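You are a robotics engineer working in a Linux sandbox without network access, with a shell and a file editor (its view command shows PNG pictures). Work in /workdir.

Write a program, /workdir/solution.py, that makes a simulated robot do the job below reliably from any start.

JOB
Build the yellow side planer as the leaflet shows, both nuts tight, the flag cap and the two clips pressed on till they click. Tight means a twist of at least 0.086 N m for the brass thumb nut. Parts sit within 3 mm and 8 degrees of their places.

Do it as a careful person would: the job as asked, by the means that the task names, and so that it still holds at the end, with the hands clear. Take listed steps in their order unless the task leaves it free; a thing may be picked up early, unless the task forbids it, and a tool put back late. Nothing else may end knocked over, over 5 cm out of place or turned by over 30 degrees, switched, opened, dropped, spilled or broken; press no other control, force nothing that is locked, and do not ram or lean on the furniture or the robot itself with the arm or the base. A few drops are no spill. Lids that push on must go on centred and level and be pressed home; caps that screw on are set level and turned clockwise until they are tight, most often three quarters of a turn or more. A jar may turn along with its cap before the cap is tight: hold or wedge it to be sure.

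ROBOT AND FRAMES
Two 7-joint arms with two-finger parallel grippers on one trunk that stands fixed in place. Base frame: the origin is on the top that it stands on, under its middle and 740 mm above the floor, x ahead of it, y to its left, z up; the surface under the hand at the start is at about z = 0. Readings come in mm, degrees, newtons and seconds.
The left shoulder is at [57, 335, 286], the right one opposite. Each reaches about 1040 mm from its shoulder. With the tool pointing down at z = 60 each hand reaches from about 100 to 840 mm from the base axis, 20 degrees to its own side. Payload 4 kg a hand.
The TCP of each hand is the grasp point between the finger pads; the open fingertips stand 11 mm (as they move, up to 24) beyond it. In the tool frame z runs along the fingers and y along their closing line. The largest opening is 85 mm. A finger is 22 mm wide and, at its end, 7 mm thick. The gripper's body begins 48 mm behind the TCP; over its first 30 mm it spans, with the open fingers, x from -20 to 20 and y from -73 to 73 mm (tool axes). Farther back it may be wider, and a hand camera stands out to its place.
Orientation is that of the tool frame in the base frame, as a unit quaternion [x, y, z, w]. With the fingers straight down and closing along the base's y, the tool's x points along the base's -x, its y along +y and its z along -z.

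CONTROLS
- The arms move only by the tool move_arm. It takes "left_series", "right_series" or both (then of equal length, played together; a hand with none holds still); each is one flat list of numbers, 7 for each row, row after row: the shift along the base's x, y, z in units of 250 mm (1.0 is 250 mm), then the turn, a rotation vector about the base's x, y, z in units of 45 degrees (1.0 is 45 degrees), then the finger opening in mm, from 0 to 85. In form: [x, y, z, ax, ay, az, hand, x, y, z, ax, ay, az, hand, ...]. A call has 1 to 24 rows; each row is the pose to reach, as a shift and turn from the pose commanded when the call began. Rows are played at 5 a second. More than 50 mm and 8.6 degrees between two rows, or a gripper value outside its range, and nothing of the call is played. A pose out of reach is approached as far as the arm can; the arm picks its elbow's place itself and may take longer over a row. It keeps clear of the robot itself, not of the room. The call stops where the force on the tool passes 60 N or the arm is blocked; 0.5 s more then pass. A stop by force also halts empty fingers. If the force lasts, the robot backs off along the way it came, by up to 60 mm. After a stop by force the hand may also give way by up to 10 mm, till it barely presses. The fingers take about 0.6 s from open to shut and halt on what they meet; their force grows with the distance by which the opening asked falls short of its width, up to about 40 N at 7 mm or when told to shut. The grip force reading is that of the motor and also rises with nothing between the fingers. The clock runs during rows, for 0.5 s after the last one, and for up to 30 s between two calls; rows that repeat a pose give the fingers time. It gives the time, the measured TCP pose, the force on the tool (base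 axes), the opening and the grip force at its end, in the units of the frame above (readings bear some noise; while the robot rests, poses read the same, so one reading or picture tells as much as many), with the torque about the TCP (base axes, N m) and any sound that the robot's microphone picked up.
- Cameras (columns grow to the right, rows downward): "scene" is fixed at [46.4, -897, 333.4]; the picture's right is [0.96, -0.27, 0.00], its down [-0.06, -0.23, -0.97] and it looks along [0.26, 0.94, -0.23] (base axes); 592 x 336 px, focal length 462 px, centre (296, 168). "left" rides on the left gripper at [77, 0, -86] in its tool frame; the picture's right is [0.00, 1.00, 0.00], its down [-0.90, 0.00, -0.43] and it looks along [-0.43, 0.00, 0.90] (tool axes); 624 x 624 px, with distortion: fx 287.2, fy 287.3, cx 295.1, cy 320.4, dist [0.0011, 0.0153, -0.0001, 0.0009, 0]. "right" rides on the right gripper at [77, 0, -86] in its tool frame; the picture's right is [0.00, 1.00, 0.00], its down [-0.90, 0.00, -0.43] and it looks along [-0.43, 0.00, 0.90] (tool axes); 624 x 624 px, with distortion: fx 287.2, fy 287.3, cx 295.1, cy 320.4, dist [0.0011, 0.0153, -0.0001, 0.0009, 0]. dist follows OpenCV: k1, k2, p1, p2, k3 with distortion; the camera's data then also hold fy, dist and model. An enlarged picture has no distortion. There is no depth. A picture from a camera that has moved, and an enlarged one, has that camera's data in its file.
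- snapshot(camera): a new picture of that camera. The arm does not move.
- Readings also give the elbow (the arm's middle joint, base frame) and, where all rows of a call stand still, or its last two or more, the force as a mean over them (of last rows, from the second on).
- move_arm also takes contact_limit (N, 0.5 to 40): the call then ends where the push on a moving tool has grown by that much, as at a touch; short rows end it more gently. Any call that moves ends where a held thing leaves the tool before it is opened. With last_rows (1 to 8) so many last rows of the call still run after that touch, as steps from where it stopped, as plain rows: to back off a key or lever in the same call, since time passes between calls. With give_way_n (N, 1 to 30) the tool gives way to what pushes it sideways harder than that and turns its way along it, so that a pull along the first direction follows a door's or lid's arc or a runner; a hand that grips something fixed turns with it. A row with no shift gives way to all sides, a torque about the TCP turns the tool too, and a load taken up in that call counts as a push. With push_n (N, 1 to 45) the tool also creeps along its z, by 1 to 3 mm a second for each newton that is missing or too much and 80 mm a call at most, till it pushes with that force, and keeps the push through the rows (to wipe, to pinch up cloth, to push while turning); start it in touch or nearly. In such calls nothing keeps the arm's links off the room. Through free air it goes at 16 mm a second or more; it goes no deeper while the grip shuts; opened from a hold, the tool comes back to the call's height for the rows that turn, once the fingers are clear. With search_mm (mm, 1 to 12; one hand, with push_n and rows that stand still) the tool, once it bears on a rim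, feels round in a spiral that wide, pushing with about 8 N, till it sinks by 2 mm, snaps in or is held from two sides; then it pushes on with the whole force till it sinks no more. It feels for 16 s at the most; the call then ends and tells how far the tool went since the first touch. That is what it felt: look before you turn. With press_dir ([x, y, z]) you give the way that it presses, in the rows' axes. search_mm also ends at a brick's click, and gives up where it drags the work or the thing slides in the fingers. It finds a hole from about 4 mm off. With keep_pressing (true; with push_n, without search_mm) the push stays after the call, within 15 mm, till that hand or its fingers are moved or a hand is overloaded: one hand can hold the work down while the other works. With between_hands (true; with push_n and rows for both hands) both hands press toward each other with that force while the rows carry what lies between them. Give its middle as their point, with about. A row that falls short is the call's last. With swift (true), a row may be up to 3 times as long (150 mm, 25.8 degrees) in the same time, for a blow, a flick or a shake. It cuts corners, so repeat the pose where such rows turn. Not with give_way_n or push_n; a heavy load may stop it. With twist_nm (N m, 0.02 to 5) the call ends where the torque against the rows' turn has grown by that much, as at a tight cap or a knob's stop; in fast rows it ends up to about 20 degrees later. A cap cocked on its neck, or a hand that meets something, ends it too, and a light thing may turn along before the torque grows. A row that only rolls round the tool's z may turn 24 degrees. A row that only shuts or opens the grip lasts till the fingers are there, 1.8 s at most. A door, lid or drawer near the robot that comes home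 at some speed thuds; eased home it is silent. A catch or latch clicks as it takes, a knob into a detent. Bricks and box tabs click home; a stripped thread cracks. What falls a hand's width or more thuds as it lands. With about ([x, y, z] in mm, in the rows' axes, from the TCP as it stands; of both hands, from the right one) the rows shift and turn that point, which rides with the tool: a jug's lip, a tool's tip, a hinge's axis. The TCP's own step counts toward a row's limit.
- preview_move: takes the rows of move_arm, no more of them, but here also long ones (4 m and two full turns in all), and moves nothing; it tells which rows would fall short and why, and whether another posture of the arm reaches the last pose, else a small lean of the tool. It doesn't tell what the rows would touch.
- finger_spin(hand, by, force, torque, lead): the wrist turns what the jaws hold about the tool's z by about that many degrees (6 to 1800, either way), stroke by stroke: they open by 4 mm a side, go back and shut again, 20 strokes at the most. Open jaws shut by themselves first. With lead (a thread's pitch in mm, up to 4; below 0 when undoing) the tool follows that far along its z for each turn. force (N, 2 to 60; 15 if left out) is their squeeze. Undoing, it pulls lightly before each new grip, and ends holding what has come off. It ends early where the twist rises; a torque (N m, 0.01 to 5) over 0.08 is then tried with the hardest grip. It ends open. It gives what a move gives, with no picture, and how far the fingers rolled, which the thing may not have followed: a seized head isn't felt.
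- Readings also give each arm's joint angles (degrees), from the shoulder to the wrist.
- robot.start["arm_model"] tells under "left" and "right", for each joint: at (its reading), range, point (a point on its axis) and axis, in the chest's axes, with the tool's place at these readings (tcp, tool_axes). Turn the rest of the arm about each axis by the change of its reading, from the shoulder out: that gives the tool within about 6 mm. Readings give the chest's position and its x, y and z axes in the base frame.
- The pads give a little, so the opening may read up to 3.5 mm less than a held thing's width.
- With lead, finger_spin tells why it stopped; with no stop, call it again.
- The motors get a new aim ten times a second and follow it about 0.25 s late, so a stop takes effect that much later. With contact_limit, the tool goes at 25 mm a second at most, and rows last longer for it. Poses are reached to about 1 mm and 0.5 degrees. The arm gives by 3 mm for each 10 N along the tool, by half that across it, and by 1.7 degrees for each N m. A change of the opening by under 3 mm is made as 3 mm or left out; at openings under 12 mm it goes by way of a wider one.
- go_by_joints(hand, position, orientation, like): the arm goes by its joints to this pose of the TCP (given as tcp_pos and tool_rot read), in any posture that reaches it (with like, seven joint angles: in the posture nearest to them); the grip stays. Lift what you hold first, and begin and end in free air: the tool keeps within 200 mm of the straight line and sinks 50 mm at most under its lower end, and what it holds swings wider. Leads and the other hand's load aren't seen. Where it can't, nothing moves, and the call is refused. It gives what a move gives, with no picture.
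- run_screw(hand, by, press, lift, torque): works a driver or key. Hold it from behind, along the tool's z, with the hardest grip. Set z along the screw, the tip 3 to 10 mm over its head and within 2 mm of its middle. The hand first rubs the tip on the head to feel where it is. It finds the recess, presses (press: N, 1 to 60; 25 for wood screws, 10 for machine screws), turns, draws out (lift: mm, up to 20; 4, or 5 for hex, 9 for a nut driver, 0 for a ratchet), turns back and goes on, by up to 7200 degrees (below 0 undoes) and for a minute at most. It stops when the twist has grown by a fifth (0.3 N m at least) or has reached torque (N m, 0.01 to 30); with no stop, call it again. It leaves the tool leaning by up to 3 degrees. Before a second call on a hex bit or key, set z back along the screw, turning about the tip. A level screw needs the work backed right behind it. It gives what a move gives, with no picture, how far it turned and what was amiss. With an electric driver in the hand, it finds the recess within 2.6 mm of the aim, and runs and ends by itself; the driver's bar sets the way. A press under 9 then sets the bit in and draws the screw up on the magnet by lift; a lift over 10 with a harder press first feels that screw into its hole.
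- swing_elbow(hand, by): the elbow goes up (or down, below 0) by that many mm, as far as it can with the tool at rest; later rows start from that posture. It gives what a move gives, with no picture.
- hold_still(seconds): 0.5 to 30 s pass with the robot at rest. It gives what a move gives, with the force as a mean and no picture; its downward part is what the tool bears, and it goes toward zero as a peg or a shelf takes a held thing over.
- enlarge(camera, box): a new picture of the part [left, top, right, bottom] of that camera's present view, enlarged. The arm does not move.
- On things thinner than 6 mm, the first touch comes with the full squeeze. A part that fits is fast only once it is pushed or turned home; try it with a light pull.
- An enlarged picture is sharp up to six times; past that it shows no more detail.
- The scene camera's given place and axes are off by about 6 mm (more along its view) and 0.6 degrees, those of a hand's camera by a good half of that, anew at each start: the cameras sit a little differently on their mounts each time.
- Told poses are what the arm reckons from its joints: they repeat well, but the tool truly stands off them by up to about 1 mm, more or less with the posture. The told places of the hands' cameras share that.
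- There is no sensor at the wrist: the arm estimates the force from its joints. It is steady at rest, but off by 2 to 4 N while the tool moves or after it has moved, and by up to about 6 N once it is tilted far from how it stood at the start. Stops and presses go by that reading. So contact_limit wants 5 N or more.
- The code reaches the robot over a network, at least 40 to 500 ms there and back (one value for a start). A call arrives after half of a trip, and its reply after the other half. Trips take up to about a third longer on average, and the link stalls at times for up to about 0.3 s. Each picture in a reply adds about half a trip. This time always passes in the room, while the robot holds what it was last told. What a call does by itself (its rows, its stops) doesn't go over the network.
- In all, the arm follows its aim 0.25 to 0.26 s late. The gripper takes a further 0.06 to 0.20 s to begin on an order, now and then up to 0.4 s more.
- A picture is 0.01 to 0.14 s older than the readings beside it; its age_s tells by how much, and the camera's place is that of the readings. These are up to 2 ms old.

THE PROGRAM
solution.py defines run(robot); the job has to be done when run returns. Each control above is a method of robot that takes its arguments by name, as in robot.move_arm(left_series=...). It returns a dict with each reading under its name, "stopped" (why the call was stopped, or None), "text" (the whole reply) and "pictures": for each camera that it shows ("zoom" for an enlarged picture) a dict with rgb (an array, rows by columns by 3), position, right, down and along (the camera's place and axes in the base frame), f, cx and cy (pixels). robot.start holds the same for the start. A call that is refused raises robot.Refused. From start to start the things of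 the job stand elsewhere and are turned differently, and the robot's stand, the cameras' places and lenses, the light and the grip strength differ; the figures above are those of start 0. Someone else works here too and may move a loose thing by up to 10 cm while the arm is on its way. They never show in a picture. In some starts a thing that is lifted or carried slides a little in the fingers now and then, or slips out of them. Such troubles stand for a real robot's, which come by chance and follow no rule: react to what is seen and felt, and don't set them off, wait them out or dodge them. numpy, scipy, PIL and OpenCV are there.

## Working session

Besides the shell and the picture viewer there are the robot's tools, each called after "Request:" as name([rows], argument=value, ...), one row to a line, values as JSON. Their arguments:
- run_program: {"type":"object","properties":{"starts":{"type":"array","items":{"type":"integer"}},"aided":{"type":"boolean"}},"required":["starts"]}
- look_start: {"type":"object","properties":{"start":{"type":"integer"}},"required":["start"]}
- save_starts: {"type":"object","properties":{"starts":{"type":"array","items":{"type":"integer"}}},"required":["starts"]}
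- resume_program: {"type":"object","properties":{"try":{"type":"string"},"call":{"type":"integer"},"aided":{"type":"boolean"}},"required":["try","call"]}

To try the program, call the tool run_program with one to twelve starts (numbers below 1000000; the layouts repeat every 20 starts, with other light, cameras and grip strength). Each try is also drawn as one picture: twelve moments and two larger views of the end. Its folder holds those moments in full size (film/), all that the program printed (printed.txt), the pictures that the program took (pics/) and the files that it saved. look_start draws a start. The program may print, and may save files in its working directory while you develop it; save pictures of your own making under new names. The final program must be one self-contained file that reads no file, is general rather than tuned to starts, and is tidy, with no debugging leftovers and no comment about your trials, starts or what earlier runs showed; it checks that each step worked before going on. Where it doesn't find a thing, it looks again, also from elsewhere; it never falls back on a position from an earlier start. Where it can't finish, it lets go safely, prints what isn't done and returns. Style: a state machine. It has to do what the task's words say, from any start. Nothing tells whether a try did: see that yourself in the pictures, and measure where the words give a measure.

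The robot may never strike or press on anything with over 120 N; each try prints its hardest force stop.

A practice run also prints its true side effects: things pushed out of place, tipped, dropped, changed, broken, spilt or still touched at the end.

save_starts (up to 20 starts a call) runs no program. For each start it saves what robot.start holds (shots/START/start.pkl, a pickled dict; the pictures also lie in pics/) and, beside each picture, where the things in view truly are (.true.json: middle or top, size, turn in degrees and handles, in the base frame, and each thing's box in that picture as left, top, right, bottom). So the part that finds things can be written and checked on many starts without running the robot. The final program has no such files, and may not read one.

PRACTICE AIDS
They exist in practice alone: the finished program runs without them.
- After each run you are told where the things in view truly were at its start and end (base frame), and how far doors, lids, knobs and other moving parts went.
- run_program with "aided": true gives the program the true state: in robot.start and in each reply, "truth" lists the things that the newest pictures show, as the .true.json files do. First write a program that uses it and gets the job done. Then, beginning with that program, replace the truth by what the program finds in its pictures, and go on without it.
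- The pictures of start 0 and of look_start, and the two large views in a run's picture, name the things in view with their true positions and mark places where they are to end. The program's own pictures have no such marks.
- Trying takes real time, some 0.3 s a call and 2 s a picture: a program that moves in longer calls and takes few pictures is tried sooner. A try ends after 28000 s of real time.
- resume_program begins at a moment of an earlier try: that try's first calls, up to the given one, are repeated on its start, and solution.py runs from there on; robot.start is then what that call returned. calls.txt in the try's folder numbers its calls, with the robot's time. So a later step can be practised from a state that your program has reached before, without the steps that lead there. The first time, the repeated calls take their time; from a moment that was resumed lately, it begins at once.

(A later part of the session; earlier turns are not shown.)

```bash
cd /workdir && cat src/a_geom.py src/b_parts.py src/d_arm.py
```

```text
import collections
import contextlib
import enum
import functools
import heapq
import itertools
from dataclasses import dataclass

import cv2
import numpy as np
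from scipy.spatial import ConvexHull, QhullError
from scipy.spatial.distance import cdist
from scipy.spatial.transform import Rotation

EX, EY, EZ = np.eye(3)


# ---------------------------------------------------------------- poses (4 x 4, mm and degrees)

def unit(v):
    v = np.asarray(v, float)
    return v / np.maximum(np.linalg.norm(v, axis=-1, keepdims=True), 1e-12)


def pose(rot=None, at=(0, 0, 0)):
    T = np.eye(4)
    if rot is not None:
        T[:3, :3] = rot
    T[:3, 3] = at
    return T


def shift(x=0.0, y=0.0, z=0.0):
    return pose(at=(x, y, z))


def raised(T, by):
    return shift(z=by) @ T


def rotation(vector):
    return cv2.Rodrigues(np.radians(np.asarray(vector, float)))[0]


def rotation_vector(rot):
    skew = np.array([rot[2, 1] - rot[1, 2], rot[0, 2] - rot[2, 0], rot[1, 0] - rot[0, 1]]) / 2
    cosine = (rot[0, 0] + rot[1, 1] + rot[2, 2] - 1) / 2
    if cosine < -0.9:
        return np.degrees(Rotation.from_matrix(rot[:3, :3]).as_rotvec())
    return np.degrees(skew / np.sinc(np.arctan2(np.sqrt(skew @ skew), cosine) / np.pi))


def turn(axis, degrees):
    return pose(rotation(unit(axis) * degrees))


def inv(T):
    return pose(T[:3, :3].T, -T[:3, :3].T @ T[:3, 3])


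def apply(T, points):
    return np.asarray(points, float) @ T[:3, :3].T + T[:3, 3]


def nudged(T, step):
    """T shifted by step[:3] and turned about its own origin by step[3:], in the parent's axes."""
    return pose(rotation(step[3:]) @ T[:3, :3], T[:3, 3] + step[:3])


def step_between(A, B):
    """The step for which nudged(A, step) is B."""
    return np.r_[B[:3, 3] - A[:3, 3], rotation_vector(B[:3, :3] @ A[:3, :3].T)]


def angle_between(a, b):
    return float(np.degrees(np.arccos(np.clip(unit(a) @ unit(b), -1, 1))))


def swing(a, b):
    """The smallest rotation that takes direction a to direction b."""
    axis = np.cross(unit(a), unit(b))
    if np.linalg.norm(axis) < 1e-8:
        axis = np.cross(a, EX if abs(unit(a)[0]) < 0.9 else EY)
    return rotation(unit(axis) * angle_between(a, b))


def yaw_of(T):
    return float(np.degrees(np.arctan2(T[1, 0] - T[0, 1], T[0, 0] + T[1, 1])))


def levelled(T):
    return pose(rotation(EZ * yaw_of(T)), T[:3, 3])


# ---------------------------------------------------------------- shapes

class Solid:
    """The convex hull of some corners, grown by a rounding radius."""

    def __init__(self, corners, rounding=0.0, outlined=True):
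        self.corners = np.asarray(corners, float)
        self.rounding = rounding
        self.outlined = outlined
        self.planes = np.unique(np.round(ConvexHull(self.corners).equations, 4), axis=0)
        self.planes[:, 3] -= rounding

    def gap(self, points):
        return (points @ self.planes[:, :3].T + self.planes[:, 3]).max(axis=1)

    def hides(self, eye, points, grown=0.0):
        """Which points lie behind or inside the solid, seen from the eye."""
        start = self.planes[:, :3] @ eye + self.planes[:, 3] - grown
        slope = (points - eye) @ self.planes[:, :3].T
        slope = np.where(np.abs(slope) < 1e-9, 1e-9, slope)
        cut = -start / slope
        enter = np.where(slope < 0, cut, 0.0).max(axis=1)
        leave = np.where(slope > 0, cut, 1.0).min(axis=1)
        return enter < np.minimum(leave, 1.0)

    def skin(self, spacing):
        """Points spread over the surface."""
        hull = ConvexHull(self.corners)
        points = []
        for (a, b, c), plane in zip(self.corners[hull.simplices], hull.equations):
            n = int(max(np.linalg.norm(b - a), np.linalg.norm(c - a), np.linalg.norm(c - b)) / spacing * 1.5) + 1
            i, j = np.triu_indices(n + 1)
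            points.append(a + np.outer(i / n, b - a) + np.outer(1 - j / n, c - a) + plane[:3] * self.rounding)
        points = np.vstack(points)
        return points[np.unique(np.round(points / spacing), axis=0, return_index=True)[1]]


def box(xs, ys, zs, rounding=0.0, outlined=True):
    spans = [(min(s) + rounding, max(s) - rounding) for s in (xs, ys, zs)]
    return Solid(list(itertools.product(*spans)), rounding, outlined)


def ring(x, y, z, radius, count=36):
    a = np.arange(count) * 2 * np.pi / count
    return np.c_[x + radius * np.cos(a), y + radius * np.sin(a), np.full(count, float(z))]


def lathe(profile, x=0.0, y=0.0, count=36, outlined=True):
    """A turned solid from (radius, z) pairs."""
    return Solid(np.vstack([ring(x, y, z, r, count) for r, z in profile]), outlined=outlined)


def mark(corners, facing=EZ, spacing=2.0, closed=True, trim=0.0):
    """A line on a face: rows of point, direction and the face's normal."""
    corners = np.asarray(corners, float)
    rows = []
    for a, b in zip(corners, np.roll(corners, -1, axis=0) if closed else corners[1:]):
        length = np.linalg.norm(b - a) - 2 * trim
        n = max(1, round(length / spacing))
        for s in trim + (np.arange(n) + 0.5) * length / n:
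            rows.append(np.r_[a + unit(b - a) * s, unit(b - a), facing])
    return np.array(rows)


def round_mark(x, y, z, radius, facing=EZ, count=24):
    points = ring(x, y, z, radius, count)
    return np.c_[points, np.cross(EZ, unit(points - (x, y, z))), np.tile(facing, (count, 1))]


class Shape:
    """A rigid thing: convex solids, and lines on them that show in a picture."""

    def __init__(self, solids, marks=()):
        self.solids = list(solids)
        self.marks = np.vstack(marks) if len(marks) else np.zeros((0, 9))
        self._skins = {}

    def skin(self, spacing=2.5):
        if spacing not in self._skins:
            self._skins[spacing] = np.vstack([s.skin(spacing) for s in self.solids])
        return self._skins[spacing]

    def middle(self):
        return (self.skin().min(axis=0) + self.skin().max(axis=0)) / 2

    def top(self):
        return float(self.skin()[:, 2].max())

    def size(self):
        return float(np.ptp(self.skin(), axis=0).max())

    def gap(self, points):
        return np.min([s.gap(points) for s in self.solids], axis=0)

    def hides(self, T, eye, points, grown=0.0):
        back = inv(T)
        eye, points = apply(back, eye), apply(back, points)
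        hidden = np.zeros(len(points), bool)
        for solid in self.solids:
            hidden |= solid.hides(eye, points, grown)
        return hidden

    def squashed(self, across, width):
        """The shape as it looks when it is pinched to that width along a direction."""
        scale = np.eye(3) - np.outer(across, across) * (1 - width / np.ptp(self.skin() @ across))
        return Shape([Solid(s.corners @ scale, s.rounding, s.outlined) for s in self.solids],
                     [np.c_[self.marks[:, :3] @ scale, self.marks[:, 3:]]])

    def lowest(self, T):
        return min(apply(T, s.corners)[:, 2].min() - s.rounding for s in self.solids)


# ---------------------------------------------------------------- the parts (each with z = 0 at its underside)

OUTLINE = [(-45, -125), (-45, 95), (45, 125), (45, -125)]
HALF_THICKNESS = 13.0                       # of the hull and of the cover
STUDS = [(13, 30), (13, -108)]              # bow, stern
SLUG_HOLES = [(-31, y) for y in (-90, -40, 10, 60)]
POCKETS = [(-95, 20), (40, 90)]             # their ends along y; both span x from -12 to 38
POCKET_DEPTH = 10.0
PIVOT = (8, -20)
PLATE_THICKNESS = 4.7
BOARD_TOP = 18.0


def flat(points, z):
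    return [(x, y, z) for x, y in points]


def rectangle(xs, ys):
    return [(xs[0], ys[0]), (xs[1], ys[0]), (xs[1], ys[1]), (xs[0], ys[1])]


def slab():
    return Solid(flat(OUTLINE, 0) + flat(OUTLINE, HALF_THICKNESS), outlined=False)


def hull_shape():
    top = HALF_THICKNESS
    studs = [lathe([(2.5, top), (2.5, top + 27.8), (1.45, top + 28.8)], x, y, 12, False) for x, y in STUDS]
    pockets = [mark(flat(rectangle((-12, 38), ends), top), trim=1.5) for ends in POCKETS]
    return Shape([slab()] + studs, [mark(flat(OUTLINE, top), trim=6)] + pockets)


def cover_shape():
    top = HALF_THICKNESS
    solids = [slab(), box((-35, -25), (-55, 35), (top - 3, top + 14), 1.5, False),
              lathe([(3, top), (3, top + 17.2), (2.2, top + 18)], *PIVOT, 16, False)]
    solids += [lathe([(2, top), (2, top + 4.5)], 13, y, 12, False) for y in (50, -90)]
    solids += [box((35, 43), (PIVOT[1] + 2.5 * s, PIVOT[1] + 5.5 * s), (top - 1, top + 8), 0, False) for s in (-1, 1)]
    arrow = mark(flat([(-35.4, 79.9), (-24.8, 79.9), (-30.1, 90.9)], top), spacing=1.2, trim=0.6)
    return Shape(solids, [mark(flat(OUTLINE, top), trim=6), arrow] + [round_mark(x, y, top, 2.9) for x, y in STUDS])


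def footed(shape, z):
    """The hull's or the cover's shape with the hull's lower edges, which show wherever a side does."""
    corners = np.array(flat(OUTLINE, z), float)
    feet = [mark([a, b], unit(np.cross(EZ, unit(b - a)) + 0.2 * EZ), 3.0, False, 6) for a, b in zip(corners, np.roll(corners, -1, axis=0))]
    return Shape(shape.solids, [shape.marks] + feet)


def bracket_shape(post, height):
    """A plate with its stud hole at the origin, and a post with a peg on top at y = post."""
    return Shape([box((-9, 9), (-10, post + 9), (0, PLATE_THICKNESS), 0.5),
                  box((-6, 6), (post - 6, post + 6), (1, height), 1.55),
                  lathe([(3, height - 1), (3, height + 8), (1.8, height + 9.2)], 0, post, 16)],
                 [round_mark(0, 0, PLATE_THICKNESS, 2.9), round_mark(0, post - 18, PLATE_THICKNESS, 2.35)])


def foam_shape(length):
    half = length / 2 - 0.15
    top = flat(rectangle((-24.15, 24.15), (0.25 - half, half - 0.25)), 17.75)
    creases = [mark([a, b], unit((a + b) * (1, 1, 0)) + 0.13 * EZ, 1.5, closed=False, trim=2) for a, b in zip(top, np.roll(top, -1, axis=0))]
    return Shape([box((-24.4, 24.4), (-half, half), (0, 18), 1.6)], creases)


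def slug_shape():
    return Shape([lathe([(6.7, 0), (7.45, 1.5), (7.45, 16.5), (6.7, 18)])],
                 [round_mark(0, 0, 18, 6.7), round_mark(0, 0, 0, 6.7, -EZ)])


def nut_shape():
    return Shape([lathe([(8.5, 0), (9.0, 0.6), (9.0, 10.3), (6.9, 12.5)])], [round_mark(0, 0, 0, 2.8, -EZ), round_mark(0, 0, 0, 8.6, -EZ)])


def cap_shape():
    return Shape([lathe([(6.7, 0), (7.0, 0.3), (7.0, 7.9), (5.5, 10.7), (3.5, 11.5), (1.5, 12.0)])],
                 [round_mark(0, 0, 10.7, 5.5), round_mark(0, 0, 0, 3.2, -EZ)])


def flag_shape():
    return Shape([lathe([(8, 0), (8, 7.6), (7.25, 8.4)]), box((5, 115), (-1.95, 1.95), (0.6, 4.5), 0.7),
                  box((80, 115), (-45, 0), (1.4, 3.4), 0.3)], [round_mark(0, 0, 8.4, 4), round_mark(0, 0, 0, 4, -EZ)])


def clip_shape():
    jaws = [(x * 6.35, y * half, z) for x in (-1, 1) for y in (-1, 1) for half, z in ((6.8, 11.5), (6.8, 24.2), (3.1, 41.2))]
    return Shape([lathe([(7.0, 0), (7.95, 0.9), (7.95, 11.2)]), Solid(jaws, 0.5)],
                 [np.c_[ring(0, 0, 0, 1.5, 10)[:, [2, 0, 1]] + (7.3 * s, 0, 20.9),
                        np.cross(EX, ring(0, 0, 0, 1, 10)[:, [2, 0, 1]]), np.tile(s * EX, (10, 1))] for s in (-1, 1)])


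# ---------------------------------------------------------------- the hand (in the tool's frame)

def fingertip(opening):
    """How far the fingertips stand beyond the TCP."""
    return float(np.sqrt(57.15 ** 2 - (opening / 2 - 5.2) ** 2) - 33.0)


def pad(opening, side):
    tip, a = fingertip(opening), np.radians(np.linspace(0, 90, 7))
    profile = [(s * (5.9 + 5.1 * np.cos(t)), tip - 5.1 + 5.1 * np.sin(t)) for s in (-1, 1) for t in a]
    profile += [(-11, tip - 37.5), (11, tip - 37.5)]
    return Solid([(x, side * (opening / 2 + y), z) for x, z in profile for y in (0, 6.5)])


@functools.lru_cache(None)
def hand_shape(opening):
    """The pads first, then the fingers' backs, their links and the gripper's body."""
    tip, half = fingertip(opening), opening / 2
    solids = [pad(opening, s) for s in (-1, 1)]
    solids += [box((-7.5, 7.5), (s * (half + 6), s * (half + 14)), (tip - 40, tip - 5.5), 0, False) for s in (-1, 1)]
    for s in (-1, 1):
        knuckle = [(half + 1, tip - 37), (half + 17, tip - 36), (half + 33, tip - 45), (half + 33, tip - 54), (half + 1, tip - 50)]
        outer = [(half + 22, tip - 50), (half + 33, tip - 46), (70, -68), (70, -92), (30, -96)]
        inner = [(half + 2, tip - 42), (half + 14, tip - 42), (20, -80), (6, -80)]
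        for outline, depth in ((knuckle, 14), (outer, 14), (inner, 19.5)):
            solids.append(Solid([(x, s * y, z) for x in (-depth, depth) for y, z in outline], outlined=False))
    solids += [box((-20, 20), (-22, 22), (-100, -50), 0, False), lathe([(30, -72), (39, -95), (45, -170)], count=12, outlined=False),
               box((-55, -29), (-18, 18), (-122, -80), 0, False)]
    return Shape(solids)


CAMERA_HOUSINGS = [box((40, 102), (-17, 17), (-118, -80)), box((35, 77), (-47, 47), (-167, -138))]


@functools.lru_cache(None)
def hand_probes(opening):
    """Points on the hand, and the room that each of them needs."""
    solids = hand_shape(opening).solids + CAMERA_HOUSINGS
    grades = [(2.5, 0.8)] * 2 + [(3.0, 1.0)] * 2 + [(5.0, 3.0)] * 7 + [(14.0, 8.0)] * 4
    skins = [solid.skin(spacing) for solid, (spacing, _) in zip(solids, grades)]
    return np.vstack(skins), np.concatenate([np.full(len(skin), room) for skin, (_, room) in zip(skins, grades)])


@functools.lru_cache(None)
def hand_outline(opening):
    """Few points on the hand, with all its corners among them."""
    solids = hand_shape(opening).solids + CAMERA_HOUSINGS
    return np.vstack([solid.corners for solid in solids] + [solid.skin(30.0) for solid in solids[4:]])


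# ---------------------------------------------------------------- the arms

class Setback(Exception):
    """A move did not go as planned; the step has to be taken up anew."""


class Refusal(Setback):
    """The robot did not take a call."""


class Shortfall(Setback):
    """An arm did not reach as far as it was told to."""


class Chain:
    """An arm's kinematics."""

    SWIVELS = (0, -35, 35, -70, 70)

    def __init__(self, model, chest):
        self.limits = np.array(model["range"])
        self.axes, self.points = unit(model["axis"]), np.array(model["point"]) + chest
        self.home = pose(np.array(model["tool_axes"]).T, np.array(model["tcp"]) + chest)
        self.home, self.points, self.axes = self.forward(-np.array(model["at"]))
        self.signs = np.sign(self.axes.sum(axis=1))
        self.shoulder = np.r_[self.points[0, :2], self.points[1, 2]]
        self.wrist = apply(inv(self.home), self.points[5])

    def forward(self, joints):
        """The tool's pose, and a point on each joint's axis with its direction."""
        rot, at, points, axes = np.eye(3), np.zeros(3), np.empty((7, 3)), np.empty((7, 3))
        for k, (point, axis) in enumerate(zip(self.points, self.axes)):
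            points[k], axes[k] = rot @ point + at, rot @ axis
            rot = rot @ rotation(axis * joints[k])
            at = points[k] - rot @ point
        return pose(rot, at) @ self.home, points, axes

    def follow(self, joints, goal, rounds=2):
        """The joints after a short step to the goal, made with the least joint motion."""
        for _ in range(rounds):
            tool, points, axes = self.forward(joints)
            slope = np.r_[np.radians(np.cross(axes, tool[:3, 3] - points)).T, axes.T]
            joints = joints + slope.T @ np.linalg.solve(slope @ slope.T + 1e-4 * np.eye(6), step_between(tool, goal))
        return joints

    def spare(self, joints):
        return np.minimum(joints - self.limits[:, 0], self.limits[:, 1] - joints)

    def strain(self, joints):
        """Grows toward the joints' limits, and is infinite close to them."""
        spare = self.spare(joints)
        if spare.min() < 3.0:
            return np.inf
        return float(np.sum(np.clip(1 - spare / (30, 20, 30, 12, 40, 15, 25), 0, 1) ** 2)
                     + 0.3 * (joints[2] / 70) ** 2 + 0.3 * (joints[4] / 90) ** 2)

    def postures(self, goal):
        """Rough joint angles that reach the goal with the elbow up, the easiest first."""
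        upper, fore = np.diff(self.points[[1, 3, 5], 2])
        x, y, z = apply(goal, self.wrist) - self.shoulder
        bend = (x * x + y * y + z * z - upper ** 2 - fore ** 2) / (2 * upper * fore)
        found = []
        for swivel in np.radians(self.SWIVELS) if abs(bend) < 0.95 else ():
            out = fore * np.sqrt(1 - bend ** 2)
            if x * x + y * y <= (out * np.sin(swivel)) ** 2:
                continue
            ahead = np.sqrt(x * x + y * y - (out * np.sin(swivel)) ** 2)
            arm = np.degrees([np.arctan2(y, x) - np.arctan2(out * np.sin(swivel), ahead),
                              np.arctan2(ahead, z) - np.arctan2(out * np.cos(swivel), upper + fore * bend),
                              swivel, np.arccos(bend)])
            rest = functools.reduce(np.matmul, [rotation(axis * a) for axis, a in zip((EZ, EY, EZ, EY), arm)]).T
            rest = rest @ goal[:3, :3] @ self.home[:3, :3].T
            for s in (1, -1):
                wrist = np.degrees([np.arctan2(s * rest[1, 2], s * rest[0, 2]), s * np.arccos(np.clip(rest[2, 2], -1, 1)),
                                    np.arctan2(s * rest[2, 1], -s * rest[2, 0])])
                joints = np.r_[arm, wrist] * self.signs
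                found.append((self.strain(joints), joints))
        return sorted((entry for entry in found if entry[0] < np.inf), key=lambda entry: entry[0])

    def bones(self, joints):
        """Centres of balls that fill the arm: six for the upper arm, then the forearm, the wrist and the links' overhangs."""
        tool, points, _ = self.forward(joints)
        shoulder, elbow, wrist = points[[1, 3, 5]]
        return np.vstack([np.linspace(shoulder, elbow, 6), np.linspace(elbow, wrist, 6)[1:],
                          np.linspace(wrist, apply(tool, (0, 0, -170)), 4)[1:],
                          elbow + 25 * unit(elbow - shoulder), wrist + 35 * unit(wrist - elbow)])


def line(start, goal, step, turn_step):
    """Poses from the start (left out) to the goal."""
    change = step_between(start, goal)
    count = int(max(np.linalg.norm(change[:3]) / step, np.linalg.norm(change[3:]) / turn_step) + 0.999) or 1
    return [nudged(start, change * k / count) for k in range(1, count + 1)]


class Link:
    """The robot, its newest readings, and whether it has lately heard a part snap home."""

    def __init__(self, robot):
        self.robot = robot
        self.readings = robot.start
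        self.snapped = False

    def call(self, control, **arguments):
        try:
            reply = getattr(self.robot, control)(**arguments)
        except self.robot.Refused as refusal:
            raise Refusal(f"{control} was refused: {refusal}") from refusal
        if "left_tcp_pos" in reply:
            self.readings = reply
        self.snapped |= any(sound in str(reply.get("heard")) for sound in ("snap", "click"))
        return reply


class Arm:
    """One arm with its hand and camera. Poses are in the frame that both arms share."""

    PITCH = np.radians(25.5)
    NOMINAL_MOUNT = pose(np.c_[EY, (-np.cos(PITCH), 0, -np.sin(PITCH)), (-np.sin(PITCH), 0, np.cos(PITCH))], (77, 0, -86))

    def __init__(self, link, name):
        start = link.robot.start
        self.link = link
        self.name = name
        self.chain = Chain(start["arm_model"][name], np.array(start["chest position"]))
        self.lens = start["pictures"][name]
        self.mount = self.NOMINAL_MOUNT
        self.wood = USUAL_WOOD              # how its camera shows the board
        self.offset = np.zeros(3)           # from what this arm tells to the shared frame
        self.aim = self.tool                # the pose last commanded
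        self.opening = min(85.0, self.width)

    def reading(self, what):
        return np.array(self.link.readings[f"{self.name}_{what}"], float)

    @property
    def tool(self):
        return pose(Rotation.from_quat(self.reading("tool_rot")).as_matrix(), self.reading("tcp_pos") + self.offset)

    @property
    def joints(self):
        return self.reading("joint angles")

    @property
    def width(self):
        return float(self.reading("grip_width"))

    def play(self, poses, openings=None, **options):
        """Runs through the poses, one for each row. Returns the last reply; a stop ends the run."""
        openings = [self.opening] * len(poses) if openings is None else openings
        for first in range(0, len(poses), 24):
            chunk, widths = poses[first:first + 24], openings[first:first + 24]
            rows = [np.r_[step_between(self.aim, goal) / (250, 250, 250, 45, 45, 45), width] for goal, width in zip(chunk, widths)]
            reply = self.link.call("move_arm", **{f"{self.name}_series": np.ravel(rows).tolist()}, **options)
            self.aim, self.opening = chunk[-1], widths[-1]
            if reply["stopped"] or options.keys() & {"push_n", "give_way_n"} or "out of reach" in reply["text"]:
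                self.aim = self.tool
            if reply["stopped"]:
                break
        return reply

    def move(self, *goals, step=30.0):
        """Goes through the goals in straight lines, in free air."""
        poses = [self.aim]
        for goal in goals:
            poses += line(poses[-1], goal, step, 6.0)
        self.follow(poses[1:])

    def follow(self, poses):
        """Runs through the poses, in free air."""
        self.check(poses[-1], self.play(poses))

    def feel(self, goal, force, step=3.0):
        """Goes straight toward the goal till it meets that force. Tells whether it did."""
        start, change = self.aim, step_between(self.aim, goal)
        reply = self.play(line(start, goal, step, 2.0), contact_limit=force)
        if "on the row's line" in reply["text"]:
            self.aim = nudged(start, change * (step_between(start, self.tool)[:3] @ change[:3]) / (change[:3] @ change[:3]))
        return bool(reply["stopped"])

    def search(self):
        """Feels round, from a rim that a held part bears on, till the part sinks."""
        if not self.play([self.aim], push_n=12, search_mm=4, press_dir=[0, 0, -1])["stopped"]:
            self.go_by_joints(self.tool, self.joints)       # takes the load off

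    def stir(self, force):
        """Moves in a small level circle, bearing down a little, so that a held part slips off an edge."""
        start = self.aim
        self.play([shift(*point) @ start for point in np.vstack([ring(0, 0, -1, 1.6, 12), -EZ])], contact_limit=force)
        self.play([start])

    def set_opening(self, opening):
        self.play([self.aim], [float(np.clip(opening, 0, 85))])

    def go_by_joints(self, goal, joints):
        """Goes to the goal in that posture. Where that is refused it goes by halves, and may end close by."""
        share = 1.0
        for _ in range(14):
            between = self.joints + share * (joints - self.joints)
            tool = goal if share == 1 else self.chain.forward(between)[0]
            try:
                reply = self.link.call("go_by_joints", hand=self.name, position=(tool[:3, 3] - self.offset).tolist(),
                                       orientation=Rotation.from_matrix(tool[:3, :3]).as_quat().tolist(), like=between.tolist())
            except Refusal:
                if np.abs(joints - self.joints).max() < 12:
                    return
                share /= 2
                continue
            self.aim = tool
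            self.check(tool, reply)
            if share == 1:
                return
            share = 1.0
        raise Setback(f"the {self.name} arm finds no way")

    def check(self, goal, reply):
        miss = step_between(self.tool, goal)
        if reply["stopped"]:
            self.aim = self.tool
            raise Setback(f"the {self.name} arm was stopped: {reply['stopped']}")
        if np.linalg.norm(miss[:3]) > 6 or np.linalg.norm(miss[3:]) > 3:
            self.aim = self.tool
            raise Shortfall(f"the {self.name} arm fell short")

    def look(self, points=None, border=6.0):
        """A view that takes in the points with a border (mm), or all that the camera sees."""
        size = self.lens["rgb"].shape[0]
        middle, half = np.full(2, size / 2), size / 2
        if points is not None:
            pixels, depth = View(self.lens, self.tool @ self.mount).project(points)
            low, high = np.clip([pixels.min(axis=0), pixels.max(axis=0)], 0, size)
            half = np.clip((high - low).max() / 2 + border * self.lens["f"] / np.median(depth), size / 12, size / 2)
            middle = np.clip((low + high) / 2, half, size - half)
        window = [int(round(v)) for v in np.r_[middle - half, middle + half]]
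        picture = self.link.call("enlarge", camera=self.name, box=window)["pictures"]["zoom"]
        u, _, vt = np.linalg.svd(np.c_[picture["right"], picture["down"], picture["along"]])
        tool = pose(u @ vt @ self.NOMINAL_MOUNT[:3, :3].T, self.tool[:3, 3])
        return View(picture, tool @ self.mount, [(hand_shape(round(self.width, 1)), tool)], tool, self.wood)
```

```bash
cd /workdir && cat src/f_world.py src/h_see.py
```

```text
# ---------------------------------------------------------------- what stands where

class Pillar(Solid):
    """A solid with all that lies under it: a hand that is clear of it can come straight down."""

    def __init__(self, corners, rounding=0.0):
        corners = np.asarray(corners, float)
        super().__init__(np.vstack([corners, corners * (1, 1, 0) - 60 * EZ]), rounding)
        self.low, self.high = self.corners.min(axis=0) - rounding, self.corners.max(axis=0) + rounding


class Thing:
    def __init__(self, kind, T):
        self.kind = kind
        self.pose = T
        self.pillars = [Pillar(apply(T, solid.corners), solid.rounding) for solid in kind.shape.solids]

    @property
    def middle(self):
        return apply(self.pose, self.kind.shape.middle)

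    @property
    def skin(self):
        return apply(self.pose, self.kind.shape.skin())


ROOMY = 4.0     # more spare room than this is not worth having


def spare_room(pillars, points, needs):
    """By how much the tightest of the points has more room than it needs."""
    reach = np.max(needs) + ROOMY
    low, high = points.min(axis=0) - reach, points.max(axis=0) + reach
    spare = min(ROOMY, float((points[:, 2] - needs).min()))
    for pillar in pillars:
        if (pillar.low < high).all() and (pillar.high > low).all():
            near = np.flatnonzero(points[:, 2] < pillar.high[2] + reach)
            near = near[((points[near] > pillar.low - reach) & (points[near] < pillar.high + reach)).all(axis=1)]
            if len(near):
                spare = min(spare, float((pillar.gap(points[near]) - needs[near]).min()))
    return spare


def hand_room(pillars, tool, opening):
    points, needs = hand_probes(round(opening))
    return spare_room(pillars, apply(tool, points), needs)


BOARD = Shape([box((-120, 180), (-380, 380), (-BOARD_TOP, 0))])         # in the hull's frame, as are the next two
BLOCKS = Shape([box((-58, -46), (-20, 20), (-1, 9)), box((46, 58), (-20, 20), (-1, 9)), box((-20, 20), (-139, -127), (-1, 9)),
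                box((-4, 4), (110, 118), (-1, 9)), box((55, 75), (-216, -186), (-1, 8)), box((59, 73), (-309, -301), (-1, 8))])
LEAFLET = Shape([Solid([(x, y, z - BOARD_TOP) for x, z in ((192, 0), (390, 272), (420, 272)) for y in (-270, 260)])])


def on_board(hull):
    return levelled(raised(hull, BOARD_TOP - hull[2, 3]))


class World:
    """The board, the hull in its jig, the parts that are on it, and the loose ones."""

    def __init__(self):
        self.board = self.hull = None
        self.bench = []
        self.clutter = []           # pillars for what is no part of the job
        self.loose = []
        self.seats = {}             # for each step that is done, its part's pose in the hull's frame
        self.built = {}

    def set_board(self, hull):
        """Lays out the board, the jig and the leaflet around the hull."""
        self.board = hull
        self.bench = [Pillar(apply(hull, solid.corners)) for solid in BOARD.solids + BLOCKS.solids + LEAFLET.solids]
        self.set_hull(hull)

    def in_jig(self, hull):
        gap = step_between(self.board, hull)
        return np.hypot(*gap[:2]) < 5 and abs(gap[5]) < 2.5

    def set_hull(self, T):
        """The board has moved along with a hull that is farther off than its jig allows."""
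        if not self.in_jig(T):
            self.set_board(T)
        self.hull = Thing(HULL, T)
        self.built = {step: Thing(step.kind, T @ seat) for step, seat in self.seats.items()}

    def build_in(self, step, T):
        self.seats[step] = inv(self.hull.pose) @ T
        self.built[step] = Thing(step.kind, T)

    def take_out(self, step):
        del self.seats[step], self.built[step]

    @property
    def todo(self):
        return [step for step in STEPS if step not in self.seats]

    def seat(self, step, near=None):
        """Where the step's part is to end; of the turns in which it looks the same, the one nearest to a pose."""
        seats = [self.hull.pose @ step.seat @ turn(EZ, 360 * k / step.kind.symmetry) for k in range(step.kind.symmetry)]
        return seats[0] if near is None else max(seats, key=lambda T: T[:3, 0] @ near[:3, 0])

    def is_on(self, step, thing):
        """Whether a loose thing has found the step's seat, fastened or not."""
        seat = self.seat(step, thing.pose)
        gap = step_between(seat, thing.pose)
        return bool(thing.kind is step.kind and np.hypot(*gap[:2]) < 3 and np.linalg.norm(gap[3:]) < 9
                    and -3 < thing.kind.height(thing.pose, seat) < step.leeway)

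    @contextlib.contextmanager
    def supposing(self, thing, moved):
        """The world as it would be with a loose thing moved."""
        loose = self.loose
        self.loose = [moved if t is thing else t for t in loose]
        try:
            yield
        finally:
            self.loose = loose

    def things(self, without=None):
        return [thing for thing in [self.hull, *self.built.values(), *self.loose] if thing not in (without, None)]

    def screens(self, without=None):
        """The things as they hide others, lowered a little so that they leave what stands on them in view."""
        board = [] if self.board is None else [(BOARD, self.board), (LEAFLET, self.board)]
        return [(shape, raised(T, -1.2)) for shape, T in board + [(t.kind.shape, t.pose) for t in self.things(without)]]

    def pillars(self, without=None):
        return self.bench + self.clutter + [p for thing in self.things(without) for p in thing.pillars]


class Relief:
    """The heights of all that a part can lie on, in cells of a millimetre, with some play at each edge."""

    CORNER = np.array([0, -700])
    SIZE = np.array([750, 1400])

    def __init__(self, world=None, without=None):
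        heights = np.full(self.SIZE[::-1], 0 if world else BOARD_TOP, np.float32)
        tops = []
        if world:
            bearers = world.bench[:-1] + [p for t in world.things(without) for p in t.pillars]
            tops = [(p.high[2], p.high[2], p.corners) for p in bearers]
            hollows = [flat(rectangle((-12, 38), ends), 0) for ends in POCKETS] + [ring(x, y, 0, 9) for x, y in SLUG_HOLES]
            rim, floor = world.hull.pillars[0].high[2] + 0.1, world.hull.pose[2, 3] + POCKET_FLOOR
            tops += [(rim, floor, apply(world.hull.pose, hollow)) for hollow in hollows]
        for _, height, corners in sorted(tops, key=lambda top: top[0]):
            outline = cv2.convexHull(np.round((corners[:, :2] - self.CORNER) * 8).astype(np.int32))
            cv2.fillConvexPoly(heights, outline, float(height), shift=3)
        play = cv2.getStructuringElement(cv2.MORPH_ELLIPSE, (5, 5))
        self.low, self.high = cv2.erode(heights, play), cv2.dilate(heights, play)

    def under(self, points, level):
        """The heights under the points; close to an edge, whichever is nearest to the level."""
        cells = np.clip(np.round(points[..., :2] - self.CORNER).astype(int), 0, self.SIZE - 1)
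        return np.clip(level, self.low[cells[..., 1], cells[..., 0]], self.high[cells[..., 1], cells[..., 0]])

    def levels(self, point, radius):
        """The heights that take up some room around a point."""
        around = np.vstack([ring(*point, radius * share) for share in (0.1, 0.4, 0.7, 1.0)])
        heights, counts = np.unique(np.round(self.under(around, 0.0)), return_counts=True)
        return heights[np.argsort(-counts)[:3]]

    def settle(self, kind, T, level):
        """The pose in which a part comes to rest if it sinks and tips, its weight staying over the same spot."""
        centre = apply(T, kind.balance)
        skin = apply(T, kind.shape.skin(max(2.5, kind.shape.size / 40))) - centre
        rot = np.eye(3)
        for step in (8, 8, 8, 8, 4, 4, 2, 1, 0.5):
            tries = np.array([rot] + [rotation(axis) @ rot for axis in ring(0, 0, 0, step, 8)])
            points = skin @ tries.transpose(0, 2, 1)
            heights = (self.under(points + centre, level) - points[..., 2]).max(axis=1)
            best = np.argmin(heights + 0.012 * step * (np.arange(9) > 0))
            rot = tries[best]
        return pose(rot, np.r_[centre[:2], heights[best]]) @ shift(*-centre) @ T


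# ---------------------------------------------------------------- recognising parts

def covered(view, screens, grown):
    image = np.zeros(view.size[::-1], bool)
    for shape, T in screens:
        image |= view.mask(shape, T, grown)
    return image


def blanks(view, colour):
    """The view's screens, less those on which a part of that colour would show as it lies on them."""
    grounds = [BOARD] + [kind.shape for kind in (HULL, COVER, TOW_ARM, TAIL_BRACKET) if HUES[kind.colour] != HUES[colour]]
    grounds += [FLAG.shape] if colour == CAP.colour else []
    return [(shape, T) for shape, T in view.screens if shape not in grounds]


def look_alikes(kind):
    return [other for other in PARTS if HUES[other.colour] == HUES[kind.colour]]


@dataclass(eq=False)
class Sighting:
    thing: Thing
    support: float      # by the edges
    fill: float         # the share of its silhouette that has its hue
    seen: float         # the share of its upper half that nothing hides
    worth: float        # against rivals for the same patch

    @property
    def likely(self):
        return self.support > 0.5 and self.seen > 0.4 and self.worth > 1.0

    @property
    def sure(self):
        return self.likely and self.fill > 0.3 and self.seen > 0.6 and self.worth > 1.25

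    @property
    def firm(self):
        return self.sure and self.support > 0.6 and self.worth > 1.65


class Patch:
    """What a view shows in one hue, within reach (mm) of a point."""

    SPILL = 0.25        # what a silhouette loses for a pixel of another hue

    def __init__(self, view, kinds, near, reach):
        self.view, self.kinds, self.near, self.reach = view, kinds, near, reach
        self.size = max(kind.painted.size for kind in kinds)
        self.coarse = view.shrunk(view.pixel_size(near) / min(self.size / 45, min(k.painted.size for k in kinds) / 18))
        self.gain = self.coarse.likeness(kinds[0].colour) - self.SPILL
        self.gain[covered(self.coarse, blanks(view, kinds[0].colour), 0.5)] = 0.0

    def laid(self, kind, T, level):
        """The pose with that turn in which the part lies on the level and shows at the patch's point."""
        T = raised(T, level - kind.shape.lowest(T))
        middle = apply(T, kind.painted.middle)
        return shift(*self.view.at_height(self.view.project(self.near)[0], middle[2]) - middle) @ T

    def align(self, kind, T):
        """How much of the hue the part's silhouette takes in at best, and its pose, shifted level to there."""
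        view, middle = self.coarse, apply(T, kind.painted.middle)
        mask = view.mask(kind.painted, T).astype(np.uint8)
        left, top, width, height = cv2.boundingRect(mask)
        if not width:
            return -np.inf, T
        gains = cv2.matchTemplate(self.gain, np.float32(mask[top:top + height, left:left + width]), cv2.TM_CCORR)
        pixels = np.indices(gains.shape)[::-1].transpose(1, 2, 0) - (left, top) + view.project(middle)[0]
        gains[np.linalg.norm(pixels - view.project(self.near)[0], axis=2) * view.pixel_size(self.near) > self.reach] = -np.inf
        best = np.unravel_index(gains.argmax(), gains.shape)
        return float(gains[best]), shift(*view.at_height(pixels[best], middle[2]) - middle) @ T

    def ways_to_lie(self, kind, rest, relief):
        """The few poses, with their gains, in which the part in that rest fits the patch best."""
        levels = relief.levels(self.near, self.reach + self.size / 2)
        step = min(15, 750 / kind.shape.size)
        yaws = np.arange(0, 360 / kind.symmetry if abs(rest[2, 2]) > 0.5 else 360, step)
        found = []
        for _, T in unlike([self.align(kind, self.laid(kind, turn(EZ, yaw) @ rest, levels[0])) for yaw in yaws]):
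            for level in levels:
                way = self.align(kind, self.laid(kind, T, level))
                for by in np.array([1.0, 0.6, 0.3]) * step:
                    rested = relief.settle(kind, way[1], level)
                    way = max((self.align(kind, nudged(rested, np.r_[0, 0, 0, EZ * by * k])) for k in (0, -1, 1)), key=lambda way: way[0])
                found.append(way)
        return unlike(found)

    def judge(self, kind, T, scale, oddness=0.0):
        """The sighting of a part that is fitted to the view's edges from that pose."""
        play = 1 + kind.shape.size / 25
        sigma = (2 * play, 2 * play) + ((1.5, 4, 4) if kind.askew(T) else (0.4, 0.5, 0.5)) + (8,)
        return self.rate(kind, fit_shape(kind.shape, T, [self.view], sigma, play, kind.plain), scale, oddness)

    def rate(self, kind, fit, scale, oddness):
        mask = self.coarse.mask(kind.painted, fit.pose) & (self.gain != 0)
        gain, area = self.gain[mask].sum(), max(1, mask.sum())
        shade = self.coarse.colours[kind.colour][mask].sum() / max(1.0, gain + self.SPILL * area)
        worth = fit.support + gain / scale + 0.4 * shade - oddness - 0.25 * self.wrong_end(kind, fit.pose)
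        paint = apply(fit.pose, kind.painted.skin())
        seen = self.view.sees(paint[paint[:, 2] >= paint[:, 2].mean()]).mean()
        return Sighting(Thing(kind, kind.usual(fit.pose)), fit.support, gain / area + self.SPILL, seen, worth)

    def wrong_end(self, kind, T):
        """From 0 to 1: how clearly the picture shows a bore in the closed end, or none in the open one."""
        facing = unit(self.view.eye - T[:3, 3]) @ T[:3, 2]
        if not kind.bored or abs(facing) < 0.4:
            return 0.0
        rings = [apply(T, ring(0, 0, kind.shape.top if facing > 0 else 0, radius)) for radius in (1.0, 1.8, 2.3, 2.7, 4.7)]
        *middle, around = sample(self.view.tones, self.view.project(rings)[0])[..., 0]
        dark = float(np.clip((np.percentile(around, 20) - np.percentile(middle, 15) - 0.2) / 0.35, 0, 1))       # its floor may be lit
        return dark if facing > 0 else 1 - dark

    def scale(self, kind, T):
        """The gain of a silhouette that is full of the hue."""
        return (1 - self.SPILL) * max(1, self.coarse.mask(kind.painted, T).sum())

    def recognise(self, relief, guesses=()):
        """The best sighting of a part that lies on the relief, or hangs at the pose of one of the guesses."""
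        ways = [(gain, kind, T, 0.03 * rank) for kind in self.kinds for rank, rest in enumerate(kind.rests)
                for gain, T in self.ways_to_lie(kind, rest, relief)]
        most, kind, T, _ = max(ways, key=lambda way: way[0])
        scale = self.scale(kind, T)
        sightings = [self.judge(guess.kind, guess.pose, scale, -0.06) for guess in guesses]
        for gain, kind, T, oddness in ways:
            if gain >= most - 0.3 * scale:
                sighting = self.judge(kind, T, scale, oddness)
                rested = Thing(kind, relief.settle(kind, sighting.thing.pose, kind.shape.lowest(sighting.thing.pose)))
                sighting.worth -= 0.015 * min(20.0, np.linalg.norm(rested.skin - sighting.thing.skin, axis=1).mean())
                sightings.append(sighting)
        return max(sightings, key=lambda sighting: sighting.worth)


class Pair:
    """Patches of one part in views from two places. They tell its depth, so it is found however it leans."""

    def __init__(self, patches, thing):
        self.patches, self.kind, self.near = patches, thing.kind, apply(thing.pose, thing.kind.painted.middle)
        self.scales = [patch.scale(thing.kind, thing.pose) for patch in patches]

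    def align(self, T):
        """The gain of the part in that turn, and its pose, shifted to where its best places in both views meet."""
        total, across, pulls = 0.0, np.zeros((3, 3)), np.zeros(3)
        for patch, scale in zip(self.patches, self.scales):
            gain, aligned = patch.align(self.kind, T)
            point = apply(aligned, self.kind.painted.middle)
            ray = unit(point - patch.view.eye)
            flat = np.eye(3) - 0.999 * np.outer(ray, ray)
            total, across, pulls = total + gain / scale, across + flat, pulls + flat @ point
        return total, shift(*np.linalg.solve(across, pulls) - apply(T, self.kind.painted.middle)) @ T

    def climb(self, T):
        """The pose, near that one, in which the part's silhouettes fit best."""
        for by in np.array([12, 12, 6, 3]) * min(1.0, 70 / self.kind.shape.size):
            middle = shift(*apply(T, self.kind.painted.middle))
            tries = [nudged(middle, np.r_[0, 0, 0, axis]) @ inv(middle) @ T for axis in by * np.r_[np.zeros((1, 3)), np.eye(3), -np.eye(3)]]
            T = max(map(self.align, tries), key=lambda way: way[0])[1]
        return T

    def judge(self, T, sigma, oddness):
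        kind = self.kind
        fit = fit_shape(kind.shape, T, [patch.view for patch in self.patches], sigma, 1 + kind.shape.size / 25, kind.plain)
        sightings = [patch.rate(kind, fit, scale, oddness) for patch, scale in zip(self.patches, self.scales)]
        best = max(sightings, key=lambda sighting: sighting.seen)
        best.worth = np.mean([sighting.worth for sighting in sightings])
        return best

    def recognise(self, guesses):
        """The best sighting, from the guessed poses or, of a small part, from any turn."""
        kind, free = self.kind, (3, 3, 4, 8, 8, 8)
        ups = [point for z in np.linspace(-1, 1, 9) for point in ring(0, 0, np.sin(z * np.pi / 2), np.cos(z * np.pi / 2), int(16.5 - 15 * z * z))]
        turns = [pose(swing(EZ, up)) @ turn(EZ, spin) for up in ups for spin in range(0, 360 // kind.symmetry, 30)]
        ways = [self.align(shift(*self.near) @ T @ shift(*-kind.painted.middle)) for T in turns if kind.shape.size < 90]
        sightings = [self.judge(T, (2, 2, 0.4, 0.5, 0.5, 6), -0.08) for T in guesses if not kind.askew(T)]
        sightings += [self.judge(start, free, -0.04) for T in guesses for start in (T, self.climb(T))]
        sightings += [self.judge(self.climb(T), free, 0.0) for _, T in unlike([(gain, kind.usual(T)) for gain, T in ways], 6)]
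        if kind.symmetry == ROUND:      # its silhouette tells little of how it is turned
            middle = shift(*max(sightings, key=lambda sighting: sighting.worth).thing.middle)
            sightings += [self.judge(middle @ T @ shift(*-kind.shape.middle), free, 0.0) for T in turns]
        return max(sightings, key=lambda sighting: sighting.worth)


def unlike(ways, count=4):
    """The best of some (gain, pose) pairs, leaving out those that are much like a better one."""
    kept = []
    for gain, T in sorted(ways, key=lambda way: -way[0]):
        steps = [step_between(T, other) for _, other in kept]
        if len(kept) < count and all(abs(step[2]) > 4 or np.linalg.norm(step[3:]) > 35 for step in steps):
            kept.append((gain, T))
    return kept
```

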